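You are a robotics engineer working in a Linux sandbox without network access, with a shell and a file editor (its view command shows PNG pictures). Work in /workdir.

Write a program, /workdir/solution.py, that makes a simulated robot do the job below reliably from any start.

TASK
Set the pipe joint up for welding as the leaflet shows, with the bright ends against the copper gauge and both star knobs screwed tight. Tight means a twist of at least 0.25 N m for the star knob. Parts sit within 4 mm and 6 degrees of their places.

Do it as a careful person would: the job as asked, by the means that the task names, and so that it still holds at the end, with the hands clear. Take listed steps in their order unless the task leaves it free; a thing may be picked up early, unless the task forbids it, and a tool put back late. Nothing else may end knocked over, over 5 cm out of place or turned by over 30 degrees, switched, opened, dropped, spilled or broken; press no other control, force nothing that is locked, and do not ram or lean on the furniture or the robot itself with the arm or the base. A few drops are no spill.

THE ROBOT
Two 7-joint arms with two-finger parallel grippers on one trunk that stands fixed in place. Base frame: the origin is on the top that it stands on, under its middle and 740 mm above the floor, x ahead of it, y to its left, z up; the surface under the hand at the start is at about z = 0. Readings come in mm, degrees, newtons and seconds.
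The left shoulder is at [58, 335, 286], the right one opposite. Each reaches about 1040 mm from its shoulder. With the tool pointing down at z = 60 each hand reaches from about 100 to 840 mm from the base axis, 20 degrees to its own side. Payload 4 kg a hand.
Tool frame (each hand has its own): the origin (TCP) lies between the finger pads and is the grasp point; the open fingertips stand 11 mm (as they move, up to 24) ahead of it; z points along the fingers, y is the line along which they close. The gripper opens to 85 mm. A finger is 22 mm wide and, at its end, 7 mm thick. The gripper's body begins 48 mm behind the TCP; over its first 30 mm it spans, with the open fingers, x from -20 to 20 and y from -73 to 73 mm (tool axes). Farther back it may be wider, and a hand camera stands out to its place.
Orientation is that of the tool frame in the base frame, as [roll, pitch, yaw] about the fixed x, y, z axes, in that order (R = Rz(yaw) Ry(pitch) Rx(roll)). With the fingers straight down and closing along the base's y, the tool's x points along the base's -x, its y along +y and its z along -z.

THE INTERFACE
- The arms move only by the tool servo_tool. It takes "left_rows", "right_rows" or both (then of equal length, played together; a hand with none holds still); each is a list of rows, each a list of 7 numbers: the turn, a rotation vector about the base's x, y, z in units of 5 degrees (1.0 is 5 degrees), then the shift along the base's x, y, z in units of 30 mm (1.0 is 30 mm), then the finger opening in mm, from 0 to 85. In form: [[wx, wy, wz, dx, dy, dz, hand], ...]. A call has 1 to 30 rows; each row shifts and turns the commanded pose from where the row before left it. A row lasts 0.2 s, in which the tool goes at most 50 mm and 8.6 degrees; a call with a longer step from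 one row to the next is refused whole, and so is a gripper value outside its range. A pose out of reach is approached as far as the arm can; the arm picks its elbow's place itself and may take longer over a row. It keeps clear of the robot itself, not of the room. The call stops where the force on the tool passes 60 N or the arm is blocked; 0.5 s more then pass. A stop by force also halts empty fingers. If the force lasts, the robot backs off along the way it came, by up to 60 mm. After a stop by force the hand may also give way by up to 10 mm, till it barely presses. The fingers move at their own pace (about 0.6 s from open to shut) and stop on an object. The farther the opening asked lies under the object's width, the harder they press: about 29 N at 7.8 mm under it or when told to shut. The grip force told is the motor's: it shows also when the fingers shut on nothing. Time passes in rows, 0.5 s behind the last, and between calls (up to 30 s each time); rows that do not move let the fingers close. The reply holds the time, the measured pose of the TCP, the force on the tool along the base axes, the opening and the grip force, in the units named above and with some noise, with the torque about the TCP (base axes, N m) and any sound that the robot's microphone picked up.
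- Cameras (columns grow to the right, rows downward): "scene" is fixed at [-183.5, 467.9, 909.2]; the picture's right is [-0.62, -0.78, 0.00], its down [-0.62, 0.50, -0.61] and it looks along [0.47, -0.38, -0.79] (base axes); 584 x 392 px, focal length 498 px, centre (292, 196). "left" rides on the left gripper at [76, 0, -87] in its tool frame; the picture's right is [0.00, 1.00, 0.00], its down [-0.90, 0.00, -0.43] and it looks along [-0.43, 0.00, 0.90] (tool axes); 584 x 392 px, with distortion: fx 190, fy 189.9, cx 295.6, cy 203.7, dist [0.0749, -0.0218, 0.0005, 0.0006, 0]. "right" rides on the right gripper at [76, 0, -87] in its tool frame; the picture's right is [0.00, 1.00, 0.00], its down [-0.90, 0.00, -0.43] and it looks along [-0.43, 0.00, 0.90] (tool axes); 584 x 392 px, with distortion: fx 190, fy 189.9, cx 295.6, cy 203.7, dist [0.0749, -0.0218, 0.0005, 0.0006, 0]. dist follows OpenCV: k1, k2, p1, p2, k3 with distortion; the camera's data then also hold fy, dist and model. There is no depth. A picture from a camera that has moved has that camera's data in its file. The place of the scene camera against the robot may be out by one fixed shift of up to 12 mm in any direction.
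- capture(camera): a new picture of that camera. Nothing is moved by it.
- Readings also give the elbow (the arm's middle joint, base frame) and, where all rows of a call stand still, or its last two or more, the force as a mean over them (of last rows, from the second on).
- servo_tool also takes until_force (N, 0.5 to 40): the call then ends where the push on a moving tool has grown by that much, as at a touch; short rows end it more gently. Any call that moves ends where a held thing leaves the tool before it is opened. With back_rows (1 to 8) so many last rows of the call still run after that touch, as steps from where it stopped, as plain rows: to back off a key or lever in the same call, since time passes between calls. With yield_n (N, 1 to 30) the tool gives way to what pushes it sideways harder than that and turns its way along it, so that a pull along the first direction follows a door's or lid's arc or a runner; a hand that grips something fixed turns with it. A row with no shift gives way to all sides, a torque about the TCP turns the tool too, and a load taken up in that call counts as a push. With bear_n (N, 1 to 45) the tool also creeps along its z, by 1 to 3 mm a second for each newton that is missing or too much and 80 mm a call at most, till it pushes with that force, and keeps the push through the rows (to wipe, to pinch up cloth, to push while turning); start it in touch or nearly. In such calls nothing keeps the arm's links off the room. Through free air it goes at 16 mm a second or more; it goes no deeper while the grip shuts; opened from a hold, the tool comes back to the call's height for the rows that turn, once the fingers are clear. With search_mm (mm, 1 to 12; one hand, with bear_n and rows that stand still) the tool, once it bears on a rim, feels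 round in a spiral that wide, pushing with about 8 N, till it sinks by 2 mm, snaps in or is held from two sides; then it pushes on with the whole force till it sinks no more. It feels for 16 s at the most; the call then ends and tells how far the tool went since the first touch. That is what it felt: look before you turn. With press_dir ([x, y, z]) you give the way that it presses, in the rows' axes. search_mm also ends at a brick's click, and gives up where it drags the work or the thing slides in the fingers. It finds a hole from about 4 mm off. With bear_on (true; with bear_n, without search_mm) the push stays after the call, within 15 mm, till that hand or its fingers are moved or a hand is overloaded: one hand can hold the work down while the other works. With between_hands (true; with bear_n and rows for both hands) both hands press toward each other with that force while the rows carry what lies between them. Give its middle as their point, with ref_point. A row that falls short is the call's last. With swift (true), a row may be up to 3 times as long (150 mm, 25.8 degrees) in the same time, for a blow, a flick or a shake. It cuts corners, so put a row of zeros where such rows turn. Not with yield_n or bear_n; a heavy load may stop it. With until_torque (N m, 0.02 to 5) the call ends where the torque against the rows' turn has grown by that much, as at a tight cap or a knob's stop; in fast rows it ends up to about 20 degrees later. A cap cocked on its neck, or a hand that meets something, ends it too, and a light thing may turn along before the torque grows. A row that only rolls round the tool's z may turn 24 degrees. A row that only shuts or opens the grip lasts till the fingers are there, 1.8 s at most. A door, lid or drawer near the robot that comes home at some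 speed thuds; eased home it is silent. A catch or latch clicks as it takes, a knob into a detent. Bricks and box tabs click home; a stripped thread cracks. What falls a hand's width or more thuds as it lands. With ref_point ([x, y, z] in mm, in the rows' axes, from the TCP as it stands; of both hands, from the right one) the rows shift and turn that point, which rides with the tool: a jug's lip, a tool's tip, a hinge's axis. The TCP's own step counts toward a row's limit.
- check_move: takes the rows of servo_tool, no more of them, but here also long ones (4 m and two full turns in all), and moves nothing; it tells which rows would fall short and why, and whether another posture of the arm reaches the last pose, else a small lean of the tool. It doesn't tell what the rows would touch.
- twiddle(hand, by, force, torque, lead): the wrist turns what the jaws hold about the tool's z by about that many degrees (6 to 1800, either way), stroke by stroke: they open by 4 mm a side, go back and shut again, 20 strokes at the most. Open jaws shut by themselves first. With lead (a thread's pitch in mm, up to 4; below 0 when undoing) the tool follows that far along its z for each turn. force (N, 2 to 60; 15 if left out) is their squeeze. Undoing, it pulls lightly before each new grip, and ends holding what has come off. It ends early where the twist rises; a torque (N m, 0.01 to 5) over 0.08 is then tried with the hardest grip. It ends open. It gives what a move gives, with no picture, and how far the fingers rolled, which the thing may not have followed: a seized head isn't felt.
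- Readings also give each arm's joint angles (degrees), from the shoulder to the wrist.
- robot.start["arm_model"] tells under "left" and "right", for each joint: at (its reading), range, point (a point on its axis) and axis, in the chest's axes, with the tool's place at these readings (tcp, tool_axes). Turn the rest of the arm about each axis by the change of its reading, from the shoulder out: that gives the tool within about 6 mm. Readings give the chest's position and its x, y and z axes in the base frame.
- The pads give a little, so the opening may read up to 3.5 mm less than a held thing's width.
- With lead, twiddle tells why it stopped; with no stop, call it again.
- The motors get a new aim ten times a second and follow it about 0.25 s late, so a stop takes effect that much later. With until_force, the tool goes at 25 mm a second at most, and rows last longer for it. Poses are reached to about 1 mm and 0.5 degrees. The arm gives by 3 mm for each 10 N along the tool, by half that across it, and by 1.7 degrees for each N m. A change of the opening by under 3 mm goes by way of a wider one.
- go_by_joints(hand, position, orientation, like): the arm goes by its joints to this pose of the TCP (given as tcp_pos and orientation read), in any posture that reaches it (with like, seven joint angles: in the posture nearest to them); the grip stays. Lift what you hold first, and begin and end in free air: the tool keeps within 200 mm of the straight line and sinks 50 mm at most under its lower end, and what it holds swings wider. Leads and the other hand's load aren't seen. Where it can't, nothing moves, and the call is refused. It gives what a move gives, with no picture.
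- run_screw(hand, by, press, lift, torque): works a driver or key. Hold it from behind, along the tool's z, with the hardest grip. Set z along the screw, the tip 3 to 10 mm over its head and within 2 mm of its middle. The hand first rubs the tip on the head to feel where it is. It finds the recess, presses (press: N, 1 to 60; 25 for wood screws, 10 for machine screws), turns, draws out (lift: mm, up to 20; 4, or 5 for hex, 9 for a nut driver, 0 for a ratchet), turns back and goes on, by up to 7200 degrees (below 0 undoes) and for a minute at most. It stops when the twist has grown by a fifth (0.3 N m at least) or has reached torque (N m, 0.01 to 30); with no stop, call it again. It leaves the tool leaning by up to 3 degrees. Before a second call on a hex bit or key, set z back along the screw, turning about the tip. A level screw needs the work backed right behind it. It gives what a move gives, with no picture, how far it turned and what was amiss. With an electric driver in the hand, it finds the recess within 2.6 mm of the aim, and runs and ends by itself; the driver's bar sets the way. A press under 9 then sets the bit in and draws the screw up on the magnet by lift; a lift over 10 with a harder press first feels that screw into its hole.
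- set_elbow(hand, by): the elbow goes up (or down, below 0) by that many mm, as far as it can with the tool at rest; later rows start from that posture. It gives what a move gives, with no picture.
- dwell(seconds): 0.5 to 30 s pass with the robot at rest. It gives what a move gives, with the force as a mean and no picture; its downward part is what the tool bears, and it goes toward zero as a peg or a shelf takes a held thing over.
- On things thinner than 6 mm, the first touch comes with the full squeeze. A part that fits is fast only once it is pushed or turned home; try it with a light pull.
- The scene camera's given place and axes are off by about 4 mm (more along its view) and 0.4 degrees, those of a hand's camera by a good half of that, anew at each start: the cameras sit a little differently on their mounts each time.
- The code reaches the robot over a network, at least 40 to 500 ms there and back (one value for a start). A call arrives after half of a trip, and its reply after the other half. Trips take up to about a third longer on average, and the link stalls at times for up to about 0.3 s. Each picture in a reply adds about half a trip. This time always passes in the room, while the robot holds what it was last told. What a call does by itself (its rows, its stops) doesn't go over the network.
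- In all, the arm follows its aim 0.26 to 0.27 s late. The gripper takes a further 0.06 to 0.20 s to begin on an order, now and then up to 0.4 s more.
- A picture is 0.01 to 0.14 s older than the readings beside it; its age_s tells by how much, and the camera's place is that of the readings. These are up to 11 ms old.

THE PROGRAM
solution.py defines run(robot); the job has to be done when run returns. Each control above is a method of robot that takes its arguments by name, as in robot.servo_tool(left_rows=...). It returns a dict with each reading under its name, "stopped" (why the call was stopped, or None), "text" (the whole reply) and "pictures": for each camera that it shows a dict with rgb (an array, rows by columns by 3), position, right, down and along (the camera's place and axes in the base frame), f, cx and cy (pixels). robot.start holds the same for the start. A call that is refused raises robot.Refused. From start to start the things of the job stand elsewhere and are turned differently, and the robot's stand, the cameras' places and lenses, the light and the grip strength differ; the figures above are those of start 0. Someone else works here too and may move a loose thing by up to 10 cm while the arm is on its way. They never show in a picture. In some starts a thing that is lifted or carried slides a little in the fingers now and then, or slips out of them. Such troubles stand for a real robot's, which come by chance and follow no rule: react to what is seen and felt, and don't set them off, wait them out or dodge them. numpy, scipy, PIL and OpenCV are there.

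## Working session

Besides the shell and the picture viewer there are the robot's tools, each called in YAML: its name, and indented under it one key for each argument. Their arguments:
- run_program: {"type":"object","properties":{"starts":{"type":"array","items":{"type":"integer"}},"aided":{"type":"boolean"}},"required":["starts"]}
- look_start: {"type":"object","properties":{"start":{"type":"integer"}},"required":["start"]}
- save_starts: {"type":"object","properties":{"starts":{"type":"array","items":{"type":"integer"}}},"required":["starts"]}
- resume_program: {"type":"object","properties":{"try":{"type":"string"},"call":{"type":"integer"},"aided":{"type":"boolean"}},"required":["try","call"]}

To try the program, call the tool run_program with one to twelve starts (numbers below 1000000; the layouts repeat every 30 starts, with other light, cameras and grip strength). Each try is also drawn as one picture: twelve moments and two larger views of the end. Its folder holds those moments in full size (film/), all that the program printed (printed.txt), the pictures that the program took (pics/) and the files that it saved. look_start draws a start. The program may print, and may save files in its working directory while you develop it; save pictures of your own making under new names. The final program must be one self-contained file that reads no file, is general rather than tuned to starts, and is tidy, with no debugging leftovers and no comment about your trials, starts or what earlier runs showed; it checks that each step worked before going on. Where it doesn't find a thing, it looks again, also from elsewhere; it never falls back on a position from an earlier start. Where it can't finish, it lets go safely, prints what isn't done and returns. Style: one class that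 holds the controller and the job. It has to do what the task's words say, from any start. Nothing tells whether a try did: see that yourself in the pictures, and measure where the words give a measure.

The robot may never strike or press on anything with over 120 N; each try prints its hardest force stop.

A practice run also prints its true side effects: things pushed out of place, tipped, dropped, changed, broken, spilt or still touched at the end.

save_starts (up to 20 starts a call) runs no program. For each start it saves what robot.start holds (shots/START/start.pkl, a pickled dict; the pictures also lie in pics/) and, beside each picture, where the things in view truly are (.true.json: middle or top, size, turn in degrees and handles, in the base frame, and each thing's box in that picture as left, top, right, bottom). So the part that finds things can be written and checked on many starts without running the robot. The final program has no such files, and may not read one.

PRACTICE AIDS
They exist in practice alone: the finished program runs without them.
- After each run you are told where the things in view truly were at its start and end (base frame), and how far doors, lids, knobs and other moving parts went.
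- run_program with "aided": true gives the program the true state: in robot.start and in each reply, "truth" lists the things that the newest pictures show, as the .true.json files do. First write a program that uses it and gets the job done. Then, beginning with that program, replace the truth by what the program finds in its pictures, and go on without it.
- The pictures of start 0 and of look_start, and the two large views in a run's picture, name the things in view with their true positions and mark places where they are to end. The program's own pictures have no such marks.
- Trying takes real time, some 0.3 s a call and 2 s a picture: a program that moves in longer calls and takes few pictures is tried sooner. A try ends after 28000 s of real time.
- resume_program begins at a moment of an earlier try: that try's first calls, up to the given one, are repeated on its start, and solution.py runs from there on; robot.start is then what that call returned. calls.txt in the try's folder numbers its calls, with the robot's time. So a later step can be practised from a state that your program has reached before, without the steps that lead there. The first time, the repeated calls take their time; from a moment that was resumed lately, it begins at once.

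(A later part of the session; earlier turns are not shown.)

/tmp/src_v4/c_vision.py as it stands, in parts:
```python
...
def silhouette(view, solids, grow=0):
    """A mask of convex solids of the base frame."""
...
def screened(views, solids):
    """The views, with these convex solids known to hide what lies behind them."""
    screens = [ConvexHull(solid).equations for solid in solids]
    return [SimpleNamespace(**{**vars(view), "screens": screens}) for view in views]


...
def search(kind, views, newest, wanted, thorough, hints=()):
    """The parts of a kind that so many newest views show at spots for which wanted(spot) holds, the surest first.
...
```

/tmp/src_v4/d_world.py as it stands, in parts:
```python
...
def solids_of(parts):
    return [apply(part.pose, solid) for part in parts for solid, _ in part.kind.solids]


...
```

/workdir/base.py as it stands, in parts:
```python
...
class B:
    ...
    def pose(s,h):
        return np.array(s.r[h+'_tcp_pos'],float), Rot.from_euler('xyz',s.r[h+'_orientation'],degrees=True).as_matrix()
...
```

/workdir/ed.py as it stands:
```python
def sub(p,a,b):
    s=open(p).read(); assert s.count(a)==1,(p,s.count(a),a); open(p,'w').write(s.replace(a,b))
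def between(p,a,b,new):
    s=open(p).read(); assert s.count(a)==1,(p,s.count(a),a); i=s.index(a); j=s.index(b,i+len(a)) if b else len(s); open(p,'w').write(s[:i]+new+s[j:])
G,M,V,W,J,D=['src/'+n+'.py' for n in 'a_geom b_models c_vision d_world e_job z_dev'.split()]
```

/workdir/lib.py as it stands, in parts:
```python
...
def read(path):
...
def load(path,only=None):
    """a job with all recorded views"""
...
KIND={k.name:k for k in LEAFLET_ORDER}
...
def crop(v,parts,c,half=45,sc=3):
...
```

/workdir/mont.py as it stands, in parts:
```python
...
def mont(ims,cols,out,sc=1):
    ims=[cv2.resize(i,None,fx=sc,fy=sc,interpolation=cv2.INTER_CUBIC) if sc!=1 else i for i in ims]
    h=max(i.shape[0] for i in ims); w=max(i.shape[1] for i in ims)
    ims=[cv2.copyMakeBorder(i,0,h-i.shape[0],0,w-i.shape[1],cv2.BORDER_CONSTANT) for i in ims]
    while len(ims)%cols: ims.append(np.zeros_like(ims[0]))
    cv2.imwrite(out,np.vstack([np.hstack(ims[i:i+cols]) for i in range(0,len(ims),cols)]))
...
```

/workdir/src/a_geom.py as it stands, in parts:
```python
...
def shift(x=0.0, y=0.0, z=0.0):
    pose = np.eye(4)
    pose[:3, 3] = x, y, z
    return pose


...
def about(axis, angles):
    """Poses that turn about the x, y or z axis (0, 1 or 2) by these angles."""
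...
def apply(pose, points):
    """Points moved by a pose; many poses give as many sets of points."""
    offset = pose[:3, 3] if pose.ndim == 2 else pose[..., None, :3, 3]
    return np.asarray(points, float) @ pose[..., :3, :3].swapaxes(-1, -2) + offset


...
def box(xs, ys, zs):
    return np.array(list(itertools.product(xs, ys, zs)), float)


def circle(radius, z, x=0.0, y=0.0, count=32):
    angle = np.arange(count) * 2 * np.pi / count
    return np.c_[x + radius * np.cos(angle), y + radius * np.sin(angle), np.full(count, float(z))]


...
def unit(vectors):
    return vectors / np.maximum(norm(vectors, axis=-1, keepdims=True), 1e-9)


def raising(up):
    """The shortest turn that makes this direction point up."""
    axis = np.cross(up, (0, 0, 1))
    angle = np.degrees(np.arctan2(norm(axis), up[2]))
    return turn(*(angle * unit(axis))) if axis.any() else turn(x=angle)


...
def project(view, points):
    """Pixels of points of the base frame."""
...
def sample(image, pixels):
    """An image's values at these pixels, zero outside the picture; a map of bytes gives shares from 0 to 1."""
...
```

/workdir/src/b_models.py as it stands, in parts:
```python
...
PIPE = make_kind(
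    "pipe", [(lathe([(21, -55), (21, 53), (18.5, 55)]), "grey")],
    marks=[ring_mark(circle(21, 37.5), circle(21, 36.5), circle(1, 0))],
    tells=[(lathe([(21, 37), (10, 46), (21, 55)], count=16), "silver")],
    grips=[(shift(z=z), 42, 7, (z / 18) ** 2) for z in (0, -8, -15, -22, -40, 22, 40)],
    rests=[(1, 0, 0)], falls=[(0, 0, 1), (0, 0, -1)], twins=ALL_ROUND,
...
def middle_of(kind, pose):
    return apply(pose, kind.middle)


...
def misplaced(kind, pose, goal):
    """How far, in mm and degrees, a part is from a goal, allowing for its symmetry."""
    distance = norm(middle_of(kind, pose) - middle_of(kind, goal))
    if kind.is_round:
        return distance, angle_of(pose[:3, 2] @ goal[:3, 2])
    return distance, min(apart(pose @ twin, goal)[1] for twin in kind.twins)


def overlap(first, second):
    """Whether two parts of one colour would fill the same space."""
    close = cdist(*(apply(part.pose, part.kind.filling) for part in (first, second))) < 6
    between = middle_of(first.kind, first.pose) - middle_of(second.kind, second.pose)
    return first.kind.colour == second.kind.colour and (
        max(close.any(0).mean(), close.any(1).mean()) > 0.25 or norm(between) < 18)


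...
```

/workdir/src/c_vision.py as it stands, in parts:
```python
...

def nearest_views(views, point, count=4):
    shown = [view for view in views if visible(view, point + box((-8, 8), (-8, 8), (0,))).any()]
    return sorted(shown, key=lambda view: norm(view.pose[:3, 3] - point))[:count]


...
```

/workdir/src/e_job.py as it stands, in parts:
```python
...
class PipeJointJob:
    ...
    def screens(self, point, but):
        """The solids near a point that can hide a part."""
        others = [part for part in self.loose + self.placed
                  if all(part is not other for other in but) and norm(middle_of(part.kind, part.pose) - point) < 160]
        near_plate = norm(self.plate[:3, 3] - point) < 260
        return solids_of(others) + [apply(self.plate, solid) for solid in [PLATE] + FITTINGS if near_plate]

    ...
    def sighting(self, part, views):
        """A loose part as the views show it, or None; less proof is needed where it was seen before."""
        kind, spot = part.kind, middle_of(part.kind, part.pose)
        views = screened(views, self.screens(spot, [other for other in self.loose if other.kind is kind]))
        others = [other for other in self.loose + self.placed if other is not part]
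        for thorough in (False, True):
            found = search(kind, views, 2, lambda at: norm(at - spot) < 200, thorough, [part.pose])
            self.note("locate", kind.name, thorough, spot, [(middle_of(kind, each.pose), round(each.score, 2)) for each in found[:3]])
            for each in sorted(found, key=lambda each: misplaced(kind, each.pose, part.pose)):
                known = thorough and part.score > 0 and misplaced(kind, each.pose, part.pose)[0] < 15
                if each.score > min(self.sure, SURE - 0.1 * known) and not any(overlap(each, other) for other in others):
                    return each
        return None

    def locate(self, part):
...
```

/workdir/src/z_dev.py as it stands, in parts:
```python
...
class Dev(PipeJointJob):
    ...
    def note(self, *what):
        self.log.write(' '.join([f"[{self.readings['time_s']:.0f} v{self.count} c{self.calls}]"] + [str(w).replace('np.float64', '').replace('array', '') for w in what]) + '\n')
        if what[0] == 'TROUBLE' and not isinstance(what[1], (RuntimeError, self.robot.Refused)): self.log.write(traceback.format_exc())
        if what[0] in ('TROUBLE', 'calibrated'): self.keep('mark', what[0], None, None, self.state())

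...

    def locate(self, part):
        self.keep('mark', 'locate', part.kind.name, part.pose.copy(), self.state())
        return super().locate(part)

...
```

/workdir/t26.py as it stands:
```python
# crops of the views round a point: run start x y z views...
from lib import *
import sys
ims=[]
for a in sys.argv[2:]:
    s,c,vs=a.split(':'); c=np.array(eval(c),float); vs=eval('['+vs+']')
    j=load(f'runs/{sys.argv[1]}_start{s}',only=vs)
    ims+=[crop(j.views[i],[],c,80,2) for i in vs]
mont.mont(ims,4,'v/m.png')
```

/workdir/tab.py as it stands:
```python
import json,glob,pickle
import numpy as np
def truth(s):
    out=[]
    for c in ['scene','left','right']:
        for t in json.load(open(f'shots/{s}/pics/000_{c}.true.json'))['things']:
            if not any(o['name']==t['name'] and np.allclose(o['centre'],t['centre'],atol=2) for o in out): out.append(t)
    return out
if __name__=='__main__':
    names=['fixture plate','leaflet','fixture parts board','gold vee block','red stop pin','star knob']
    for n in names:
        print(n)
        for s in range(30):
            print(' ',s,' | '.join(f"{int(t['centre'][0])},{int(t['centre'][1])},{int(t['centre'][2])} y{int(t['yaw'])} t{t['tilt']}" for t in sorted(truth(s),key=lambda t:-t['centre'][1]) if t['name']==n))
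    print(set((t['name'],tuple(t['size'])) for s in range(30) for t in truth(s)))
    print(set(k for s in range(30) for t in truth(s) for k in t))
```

View /workdir/v/a.png

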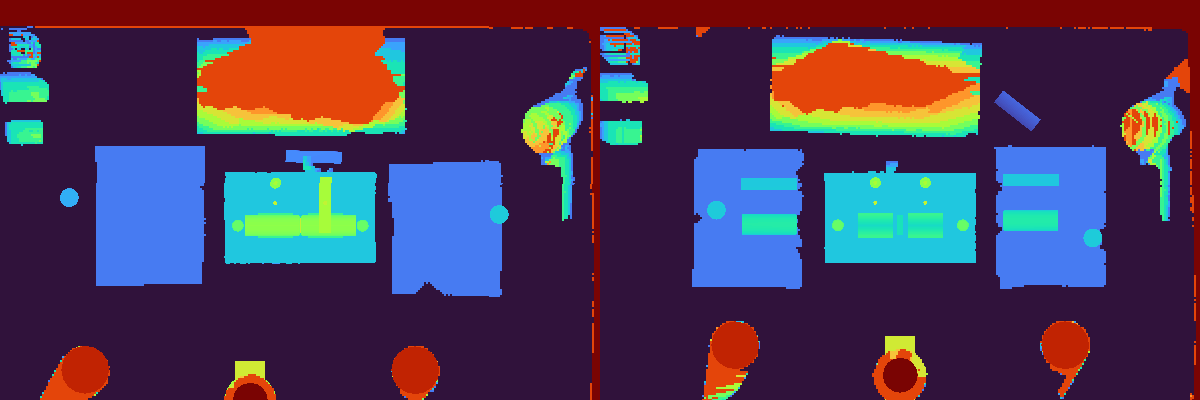

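View /workdir/runs/018_start27/film.png

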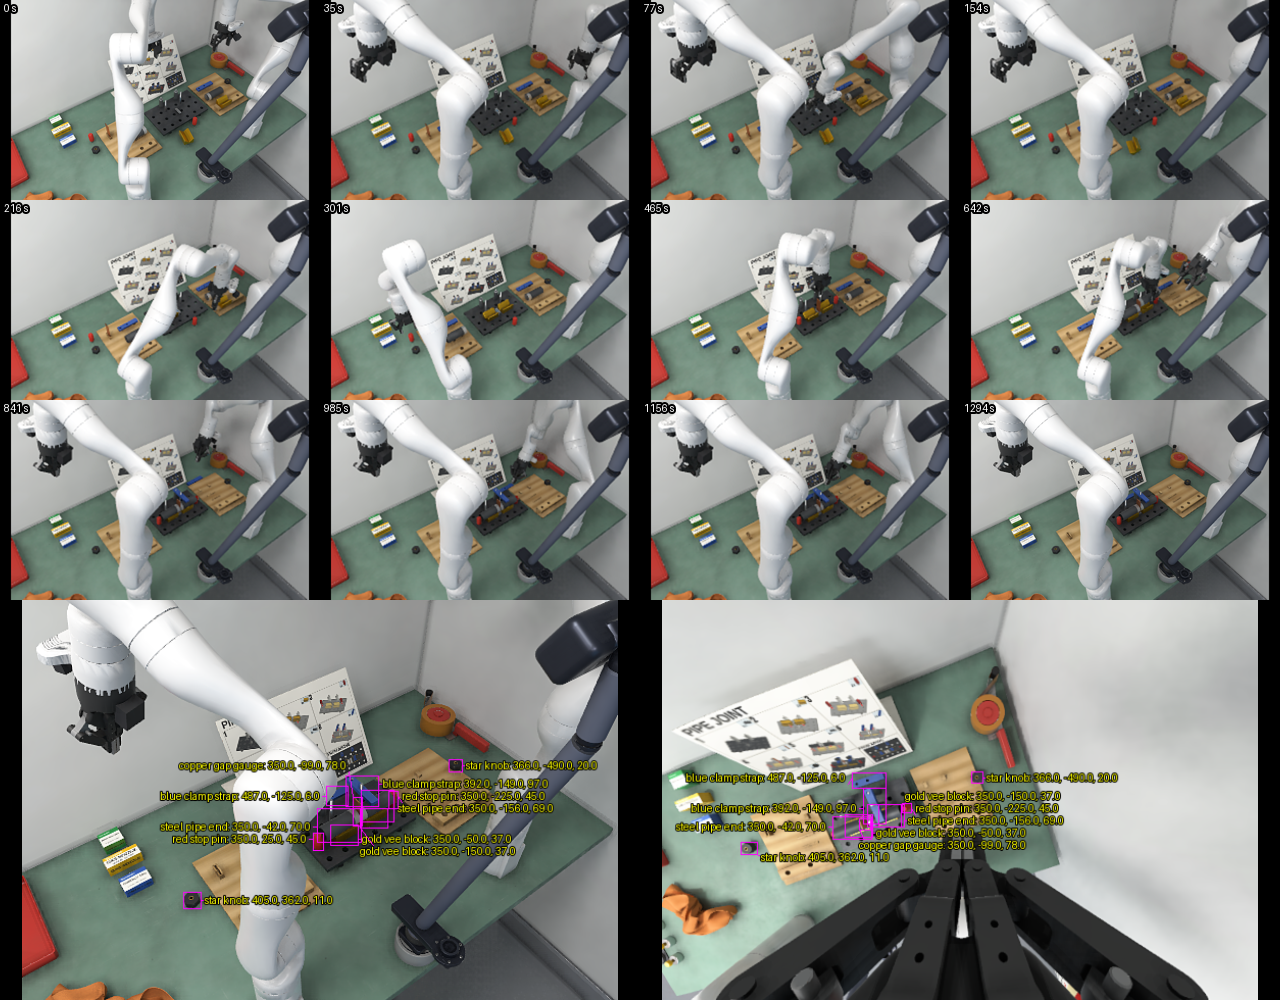

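```bash
cd /workdir && W=150 ./lg 018 26 | awk '/INJECT/{f=1} f' | grep -v refused | grep -v "False" | head -44; W=150 ./lg 018 29 | awk '/INJECT pipe/{f=1} f' | grep -v refused | grep -v "False"| head -30
```

```text
[524 v60 c264] INJECT pipe [6.9 -96.1 168.5] [307.2 -46.7 198.7]
[527 v60 c266] TROUBLE injected drop
[536 v62 c271] locate pipe True [307. -25.5 51.2] [(([482.8, 2.5, 38. ]), 0.37), (([312.5, -32.7, 62.3]), 0.16)]
[546 v63 c273] locate pipe True [307. -25.5 51.2] [(([499.7, 5.7, 13.8]), 0.47), (([467.6, -11.9, 52.8]), 0.25), (([350.5, -9.3, 35.6]), 0.22)]
[554 v64 c275] locate pipe True [307. -25.5 51.2] [(([311.7, 79.3, 38.9]), 0.3), (([313.8, -29.1, 52.5]), 0.15)]
[558 v65 c277] locate pipe True [307. -25.5 51.2] [(([374.8, 35.9, 28.8]), 0.3), (([312.3, -34. , 55. ]), 0.16)]
[563 v66 c279] locate pipe True [307. -25.5 51.2] [(([333. , 134.9, 26.4]), 0.3), (([305. , -31.6, 59.4]), 0.13)]
[563 v66 c279] TROUBLE the pipe is not where it was expected
[615 v75 c305] posture off left [33.7 -1.2 0.6 121.8 -0.1 59.4 -63.1] [52. -2.1 19. 122.5 0.4 59.2 -63.4]
[684 v84 c337] plan pipe left 1 [11.9 0.7 0.7] 42 60 [-0.3 0. -1. ] [0. 0. -1.] 140
[704 v85 c347] last look [1. 0.2] 0.91
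[709 v85 c349] gripped 42.0 27.1 [-0.3 0.3 -0.2] [0.3, 0.1, -0.3]
[725 v87 c356] in hand 2 0.65 [1.7 -0.2 0.6] [0. -0.2 0.1]
[732 v87 c358] TROUBLE the left hand was stopped: stopped in row 8 (left hand): the force on the tool changed by as much as was asked
[742 v89 c364] in hand 2 0.7 [0.8 0.2 -7.3] [-0. -12.4 0. ]
[756 v91 c371] in hand 3 0.69 [0.6 0.6 -6.9] [-0. -12.1 -0.1]
[756 v91 c371] TROUBLE the pipe has slid in the fingers
[774 v93 c379] in hand 2 0.61 [0.1 -0.2 -0.2] [0. 0.8 -0.1]
[899 v111 c433] plan pipe left 1 [12.7 0.7 0.7] 42 60 [-0.3 0. -1. ] [0. 0. -1.] 124
[922 v112 c443] last look [1.2 0.2] 0.83
[925 v112 c445] gripped 42.0 26.4 [0.8 -0.2 -0.8] [0.7, 1.3, 3.5]
[945 v114 c456] in hand 2 0.71 [-0. 0.2 1.3] [-0. -0.3 -0.2]
[952 v114 c460] TROUBLE the left hand was stopped: stopped in row 8 (left hand): the force on the tool changed by as much as was asked
[961 v116 c466] in hand 2 0.69 [-0.4 -0.1 -2.1] [-0. -4.7 0.1]
[968 v116 c469] TROUBLE the left hand was stopped: stopped in row 8 (left hand): the force on the tool changed by as much as was asked
[976 v118 c475] in hand 2 0.68 [0.3 0.1 -2.6] [-0. -3. 0.]
[983 v118 c477] TROUBLE the left hand was stopped: stopped in row 8 (left hand): the force on the tool changed by as much as was asked
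[991 v120 c483] in hand 2 0.68 [0.8 -0. -1.8] [-0. -3.6 0. ]
[991 v120 c483] TROUBLE the pipe has slid in the fingers
[1006 v122 c490] in hand 2 0.69 [0.2 -0.8 -0.1] [-0. -0. 0.]
[1073 v130 c521] found pipe [38.2 -351. 91.1] 0.55
[1073 v130 c521] hunted True
[1082 v132 c525] locate pipe True [38.2 -351. 91.1] [(([-83.3, -288. , 73. ]), 0.35), (([33.8, -352.8, 92.4]), 0.3)]
[1089 v132 c528] posture off right [65.2 1.5 0. 133.1 -17.7 71.5 -25.7] [48.7 2.1 -16.8 132.5 -17.1 71.5 -26.4]
[1089 v133 c529] locate pipe True [38.2 -351. 91.1] [(([41.9, -355.9, 97.6]), 0.3)]
[1102 v134 c533] locate pipe True [38.2 -351. 91.1] [(([53.5, -346.5, 101.8]), 0.3)]
[1107 v135 c540] locate pipe True [38.2 -351. 91.1] [(([56. , -341. , 94.7]), 0.3)]
[1127 v136 c546] locate pipe True [38.2 -351. 91.1] [(([48.5, -359.6, 102.6]), 0.22), (([-43.1, -262.8, 60.6]), 0.17)]
[1127 v136 c546] TROUBLE the pipe is not where it was expected
[1175 v147 c572] found pipe [-97.8 69.6 26.8] 0.63
[1175 v147 c572] hunted True
[1184 v149 c577] locate pipe True [-97.8 69.6 26.8] [(([-112.6, 64.1, 27.4]), 0.24)]
[1190 v149 c579] the right arm has no clear way
[1195 v150 c582] locate pipe True [-97.8 69.6 26.8] [(([-108.1, -43.4, 54.6]), 0.32), (([-67.5, 13.9, 106.5]), 0.3)]
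[1276 v122 c639] INJECT pipe [7.2 87.6 224.5] [356.5 188.8 254.5]
[1279 v122 c641] TROUBLE injected drop
[1287 v124 c646] locate pipe True [356.5 166.7 56.6] [(([369.7, 166.3, 69.5]), 0.15)]
[1292 v125 c648] locate pipe True [356.5 166.7 56.6] [(([368.5, 168.2, 66.9]), 0.17)]
[1307 v126 c653] locate pipe True [356.5 166.7 56.6] [(([359.7, 161.9, 52.8]), 0.15)]
[1318 v127 c657] locate pipe True [356.5 166.7 56.6] [(([360.3, 169.8, 51.6]), 0.2)]
[1320 v128 c659] locate pipe True [356.5 166.7 56.6] [(([356.9, 181.3, 56.6]), 0.22)]
[1320 v128 c659] TROUBLE the pipe is not where it was expected
[1434 v146 c707] plan pipe right 1 [11.9 0.3 0.7] 42 60 [-0. 0. -1.] [-0. -0. -1.] 100
[1447 v147 c714] last look [1.2 0.2] 0.87
[1452 v147 c717] gripped 41.8 25.7 [0.5 0.6 -0.4] [-0.1, 0.9, -0.2]
[1468 v149 c723] in hand 2 0.51 [1.1 0.2 1.8] [0. 4.5 0.4]
[1476 v149 c727] TROUBLE the right hand was stopped: stopped in row 8 (right hand): the force on the tool changed by as much as was asked
[1488 v151 c734] in hand 2 0.6 [1.3 0.1 -1.6] [-0. 0.9 -0.3]
[1496 v151 c738] TROUBLE the right hand was stopped: stopped in row 8 (right hand): the force on the tool changed by as much as was asked
[1502 v151 c741] the left arm has no clear way
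[1506 v153 c744] in hand 2 0.61 [0.4 0. -0.7] [-0. 0.2 -0.1]
[1506 v153 c744] TROUBLE the pipe has slid in the fingers
[1519 v155 c751] in hand 2 0.65 [-1.2 -0.3 0.8] [-0. -0.2 -0.3]
[1574 v162 c779] found pipe [-54.2 124.4 25.1] 0.58
[1574 v162 c779] hunted True
[1586 v164 c786] locate pipe True [-54.2 124.4 25.1] [(([-105.7, 243.3, 25.3]), 0.3), (([-108.3, 1.5, 53.1]), 0.3), (([-68.9, 116.2, 54. ]), 0.18)]
[1601 v165 c789] locate pipe True [-54.2 124.4 25.1] [(([-109. , 2. , 53.5]), 0.3), (([-99.1, 222.2, 22.5]), 0.22), (([-64.4, 118.9, 58.7]), 0.08)]
[1614 v166 c794] locate pipe True [-54.2 124.4 25.1] []
[1615 v167 c796] locate pipe True [-54.2 124.4 25.1] []
[1628 v168 c801] locate pipe True [-54.2 124.4 25.1] [(([-62.3, 131. , 34.3]), 0.25), (([-114.7, 60.5, 90.4]), 0.08)]
[1628 v168 c801] TROUBLE the pipe is not where it was expected
[1734 v186 c853] plan pipe right 1 [11.6 0. 0.7] 42 60 [0. -0. -1.] [-0. -0. -1.] 98
[1744 v187 c859] last look [0.4 0.5] 0.89
[1748 v187 c861] gripped 41.4 26.2 [-0. 0.2 1.1] [-0.9, 1.5, -0.2]
```

```bash
cd /workdir && W=150 ./lg 013 26 | awk '/INJECT pipe/{f=1} f' | grep -E "INJECT|locate pipe True" | head -6; python3 t26.py 018 "26:(313,-7,80):60,61,62,63" "29:(350,157,69):122,123,124,125"; cp v/m.png v/m1.png
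```

```text
[800 v91 c401] INJECT pipe [36.5 6.2 176.1] [336.3 55.6 206.1]
[811 v93 c408] locate pipe True [323.4 36.9 51. ] [(([336.1, 18.1, 35. ]), 0.3), (([324.8, 42.2, 36.4]), 0.26)]
[817 v94 c410] locate pipe True [323.4 36.9 51. ] [(([292.7, 118.2, 26.2]), 0.3), (([326.1, 42.7, 36.6]), 0.22)]
[821 v95 c412] locate pipe True [323.4 36.9 51. ] [(([373.5, 137. , 18.3]), 0.3), (([387.9, 11. , 63.6]), 0.27), (([306.1, -129.3, 42. ]), 0.25)]
[828 v96 c415] locate pipe True [323.4 36.9 51. ] [(([275.5, -49.2, 48. ]), 0.38), (([305.4, -94.9, 52.8]), 0.23), (([416.8, -87.7, 18.5]), 0.2)]
[1003 v119 c485] locate pipe True [520.8 598.5 34.1] [(([678.7, 595.3, 36.3]), 0.33), (([523.5, 601.8, 17.5]), 0.26), (([484.5, 591.1, 30.3]), 0.25)]
```

View /workdir/v/m1.png

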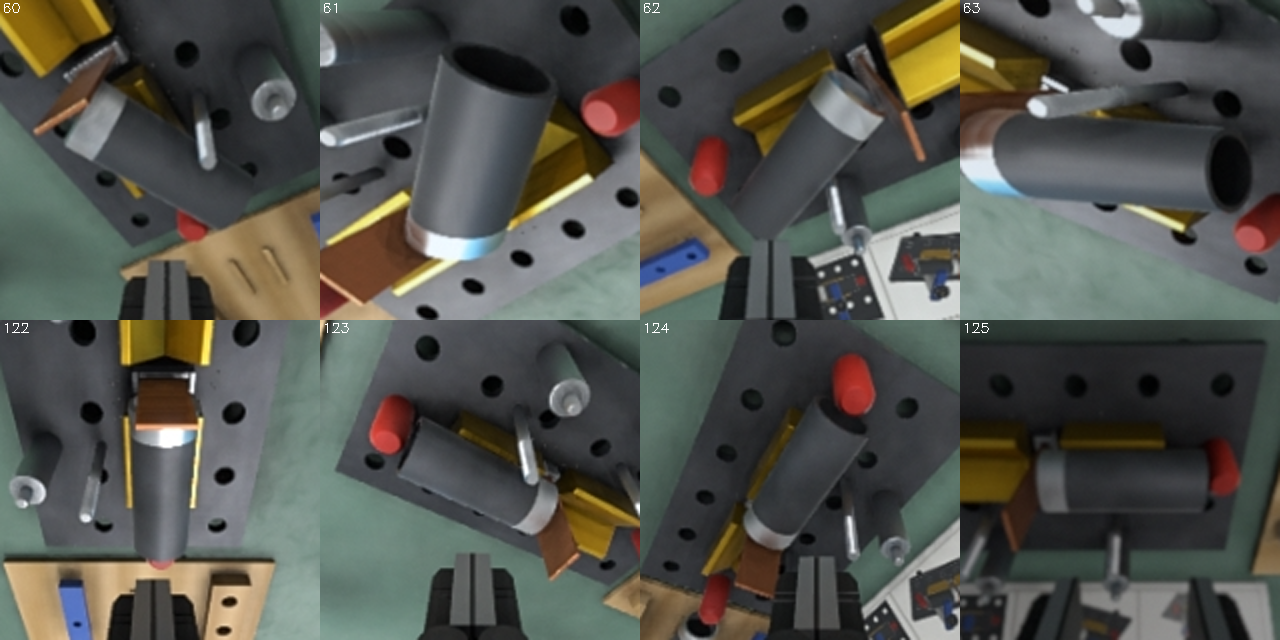

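```bash
cd /workdir && cat > t34.py <<'E'
from lib import *
import sys
def pipe_likeness(view, middles, axes, gap):
    side = unit(np.cross(axes, view.pose[:3, 3] - middles))
    frames = np.stack([side, np.cross(side, axes), axes], 1)

    def at(colour, points):
        return sample(colour, project(view, middles[:, None] + points @ frames))

    rim, band = box((-1, 1), (0,), np.linspace(-48, 48, 7)), circle(21, 37, count=12)[2:5]
    inner, outer = rim * (21 - gap, 0, 1), rim * (21 + gap, 0, 1)
    sides = np.minimum(12 * norm(at(view.rgb, inner) - at(view.rgb, outer), axis=2), 1) * at(view.colours["grey"] & view.free, inner)
    step = at(view.colours["bright"], band + (0, 0, gap + 1)) - at(view.colours["bright"], band - (0, 0, gap + 1))
    rough = np.abs(np.diff(at(view.rgb, box((0,), (21,), range(-48, 33, 10))), axis=1)).sum(2)
    return sides.mean(1) + 0.5 * np.clip(step / 0.5, 0, 1).mean(1) - np.minimum(4 * rough, 1).mean(1)

def pipes_over(plate, views):
    random = np.random.default_rng(0)
    tries = random.uniform((-100, -170, 15, 0, 55), (130, 170, 80, 360, 125), (80000, 5))
    for gap, keep in (6, 600), (4, 200), (3, 100), (2, 8):
        middles, axes = apply(plate, tries[:, :3]), (about(2, tries[:, 3]) @ about(1, tries[:, 4]))[:, :3, 2]
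        best = np.argsort(-sum(pipe_likeness(view, middles, axes, gap) for view in views))[:keep]
        tries = random.normal(tries[best].repeat(12000 // keep, 0), gap)
    return [shift(*middles[i]) @ inv(raising(axes[i])) for i in best]

ims=[]
for a in sys.argv[1:]:
    p,c,vs=a.split(':'); c=np.array(eval(c),float); vs=list(eval('['+vs+']')); k=PIPE
    j=load('runs/'+p.replace('/','_start'),only=vs)
    st=[m[3] for m in j.R['marks'] if m[3]['view']<=vs[-1]][-1]
    j.loose,j.placed=[[SimpleNamespace(kind=KIND[a],pose=p) for a,p in st[q]] for q in ('loose','placed')]
    for n in range(2,len(vs)+1):
        views=screened([j.views[i] for i in vs[max(0,n-3):n]],j.screens(c,[o for o in j.loose if o.kind is k]))
        t=time.time(); H=pipes_over(j.plate,views); t1=time.time()-t
        f=search(k,views,2,lambda at:False,False,H)
        print(p,n,middle_of(k,H[0]).round(),[(middle_of(k,x.pose).round(),x.pose[:3,2],round(x.score,2)) for x in f[:3]],round(t1,1),round(time.time()-t,1))
    ims+=[crop(v,[(k,x.pose) for x in f[:1]],c,80,2) for v in views[-2:]]
mont.mont(ims,4,'v/m.png')
E
python3 t34.py "018/26:(313,-7,80):60,61,62,63,64,65" "018/29:(350,157,69):122,123,124,125,126,127" "018/40:(350,7,69):92,93,94,95,96,97" "013/26:(330,40,60):91,92,93,94,95,96" | sed 's/array//g; s/  */ /g'
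```

```text
018/26 2 [314. -8. 82.] [(([313., -7., 81.]), ([-0.45, 0.89, -0.05]), 0.63)] 0.8 1.3
018/26 3 [314. -6. 81.] [(([313., -7., 81.]), ([-0.45, 0.89, -0.05]), 0.64)] 1.1 1.8
018/26 4 [313. -9. 82.] [(([313., -7., 81.]), ([-0.45, 0.89, -0.06]), 0.61)] 1.1 1.8
018/26 5 [313. -6. 81.] [(([313., -7., 81.]), ([-0.45, 0.89, -0.05]), 0.64)] 1.2 1.9
018/26 6 [315. -8. 84.] [(([313., -7., 81.]), ([-0.44, 0.89, -0.05]), 0.65)] 1.1 1.8
018/29 2 [348. 159. 67.] [(([350., 158., 70.]), ([ 0. , -1. , 0.01]), 0.71)] 0.7 1.1
018/29 3 [350. 158. 70.] [(([350., 158., 70.]), ([ 0. , -1. , 0.01]), 0.72)] 1.1 1.8
018/29 4 [349. 160. 72.] [(([350., 158., 69.]), ([-0. , -1. , 0.01]), 0.67)] 1.1 1.7
018/29 5 [351. 158. 71.] [(([350., 158., 70.]), ([-0. , -1. , 0.01]), 0.67)] 1.0 1.7
018/29 6 [348. 157. 76.] [(([350., 158., 70.]), ([-0. , -1. , 0.01]), 0.65)] 1.0 1.7
018/40 2 [349. 6. 67.] [(([350., 9., 68.]), ([ 0.01, -1. , 0.01]), 0.67)] 0.7 1.2
018/40 3 [349. 9. 69.] [(([350., 8., 69.]), ([ 0.01, -1. , 0.01]), 0.71)] 1.1 1.8
018/40 4 [351. 9. 69.] [(([350., 8., 69.]), ([ 0.01, -1. , 0. ]), 0.75)] 1.1 1.8
018/40 5 [350. 11. 70.] [(([350., 8., 69.]), ([ 0.01, -1. , 0.01]), 0.77)] 1.1 1.8
018/40 6 [350. 10. 70.] [(([350., 8., 68.]), ([ 0.01, -1. , 0.01]), 0.76)] 1.1 1.8
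013/26 2 [343. 29. 71.] [(([352., 42., 79.]), ([-0.58, -0.59, 0.56]), 0.5)] 0.7 1.3
013/26 3 [354. 40. 78.] [(([352., 41., 79.]), ([-0.58, -0.59, 0.56]), 0.5)] 1.1 2.0
013/26 4 [353. 41. 79.] [(([352., 41., 79.]), ([-0.58, -0.58, 0.56]), 0.62)] 1.0 1.8
013/26 5 [353. 41. 76.] [(([352., 41., 79.]), ([-0.58, -0.59, 0.56]), 0.53)] 1.0 1.8
013/26 6 [352. 41. 79.] [(([352., 42., 79.]), ([-0.58, -0.59, 0.56]), 0.56)] 1.1 1.9
```

View /workdir/v/m.png

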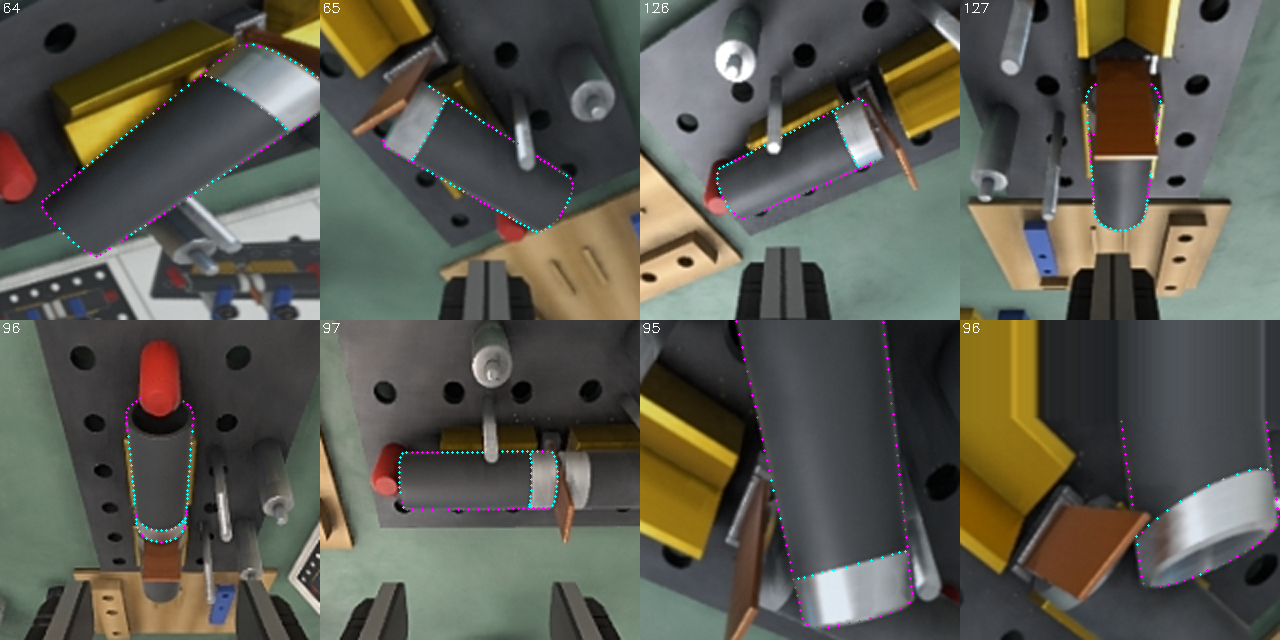

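```bash
cd /workdir && python3 - <<'E'
from ed import *
sub(V,'def nearest_views(views, point, count=4):','''def pipe_likeness(view, grey, middles, axes, gap):
    """How well the sides, the bright band and the even surface of many pipes match a picture, to within a gap."""
    side = unit(np.cross(axes, view.pose[:3, 3] - middles))
    frames = np.stack([side, np.cross(side, axes), axes], 1)

    def at(image, points):
        return sample(image, project(view, middles[:, None] + points @ frames))

    inner, outer = (box((-radius, radius), (0,), range(-48, 49, 16)) for radius in (21 - gap, 21 + gap))
    sides = np.minimum(12 * norm(at(view.rgb, inner) - at(view.rgb, outer), axis=2), 1) * at(grey, inner)
    dull, bright = (at(view.colours["bright"], circle(21, z, count=12)[2:5]) for z in (36 - gap, 38 + gap))
    rough = np.abs(np.diff(at(view.rgb, box((0,), (21,), range(-48, 33, 10))), axis=1)).sum(2)
    return sides.mean(1) + np.clip(bright - dull, 0, 0.5).mean(1) - np.minimum(4 * rough, 1).mean(1)


def pipes_over(plate, views, known):
    """Likely poses of a pipe on the fixture, where its colour does not set it off; known solids are left out."""
    greys = [np.where(silhouette(view, known), 0, view.colours["grey"] & view.free) for view in views]
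    random = np.random.default_rng(0)
    tries = random.uniform((-100, -170, 15, 0, 50), (130, 170, 80, 360, 130), (80000, 5))
    for gap, keep in (6, 600), (4, 200), (3, 100), (2, 8):
        middles, axes = apply(plate, tries[:, :3]), (about(2, tries[:, 3]) @ about(1, tries[:, 4]))[:, :3, 2]
        best = np.argsort(-sum(pipe_likeness(*each, middles, axes, gap) for each in zip(views, greys)))[:keep]
        tries = random.normal(tries[best].repeat(12000 // keep, 0), gap)
    return [shift(*middles[index]) @ inv(raising(axes[index])) for index in best]


def nearest_views(views, point, count=4):''')
between(J,'        for thorough in (False, True):\n            found = search(kind, views, 2','    def locate(self, part):','''        for thorough in (False, True):
            found = search(kind, views, 2, lambda at: norm(at - spot) < 200, thorough, [part.pose])
            bonus = [0.1 * (thorough and part.score > 0 and misplaced(kind, each.pose, part.pose)[0] < 15) for each in found]
            self.note("locate", kind.name, thorough, spot, [(middle_of(kind, each.pose), round(each.score, 2)) for each in found[:3]])
            for each in sorted(found, key=lambda each: misplaced(kind, each.pose, part.pose)):
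                pass
        return None

''')
E
cat > t35.py <<'E'
# false positives of the sweep on plates without a loose pipe
from lib import *
import sys
for p in sys.argv[1:]:
    path='runs/'+p.replace('/','_start'); R=read(path)
    ms=[m for m in R['marks'] if m[0]=='verify']
    out=[]
    for m in ms[3:]:
        vs=m[1]; j=load(path,only=vs); st=m[3]
        j.loose,j.placed=[[SimpleNamespace(kind=KIND[a],pose=p) for a,p in st[q]] for q in ('loose','placed')]
        views=screened([j.views[i] for i in vs],j.screens(j.plate[:3,3],[]))
        H=pipes_over(j.plate,views,solids_of(x for x in j.placed if x.kind is PIPE))
        f=[x for x in search(PIPE,views,2,lambda at:False,False,H) if not any(overlap(x,o) for o in j.placed+j.loose)]
        out.append(round(f[0].score,2) if f else 0)
    print(p,out)
E
python3 t35.py 014/30 014/31 014/32 014/33 014/34 014/35
```

```text
014/30 [0.31, 0.25, 0.24, 0.33, 0.25, 0.31, 0.44, 0.33, 0.29]
014/31 [0.34, 0.29, 0.28, 0.35, 0.39, 0.36, 0.21, 0.38]
014/32 [0.35, 0.27, 0.34, 0.35, 0.32, 0.39, 0.39, 0.3]
014/33 [0.32, 0.34, 0.27, 0.38, 0.36, 0.29, 0.38, 0.39]
014/34 [0.34, 0.18, 0.42, 0.3, 0.36, 0.34, 0.36, 0.3]
014/35 [0.34, 0.31, 0.35, 0.44, 0.26, 0.46, 0.32, 0.35]
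```

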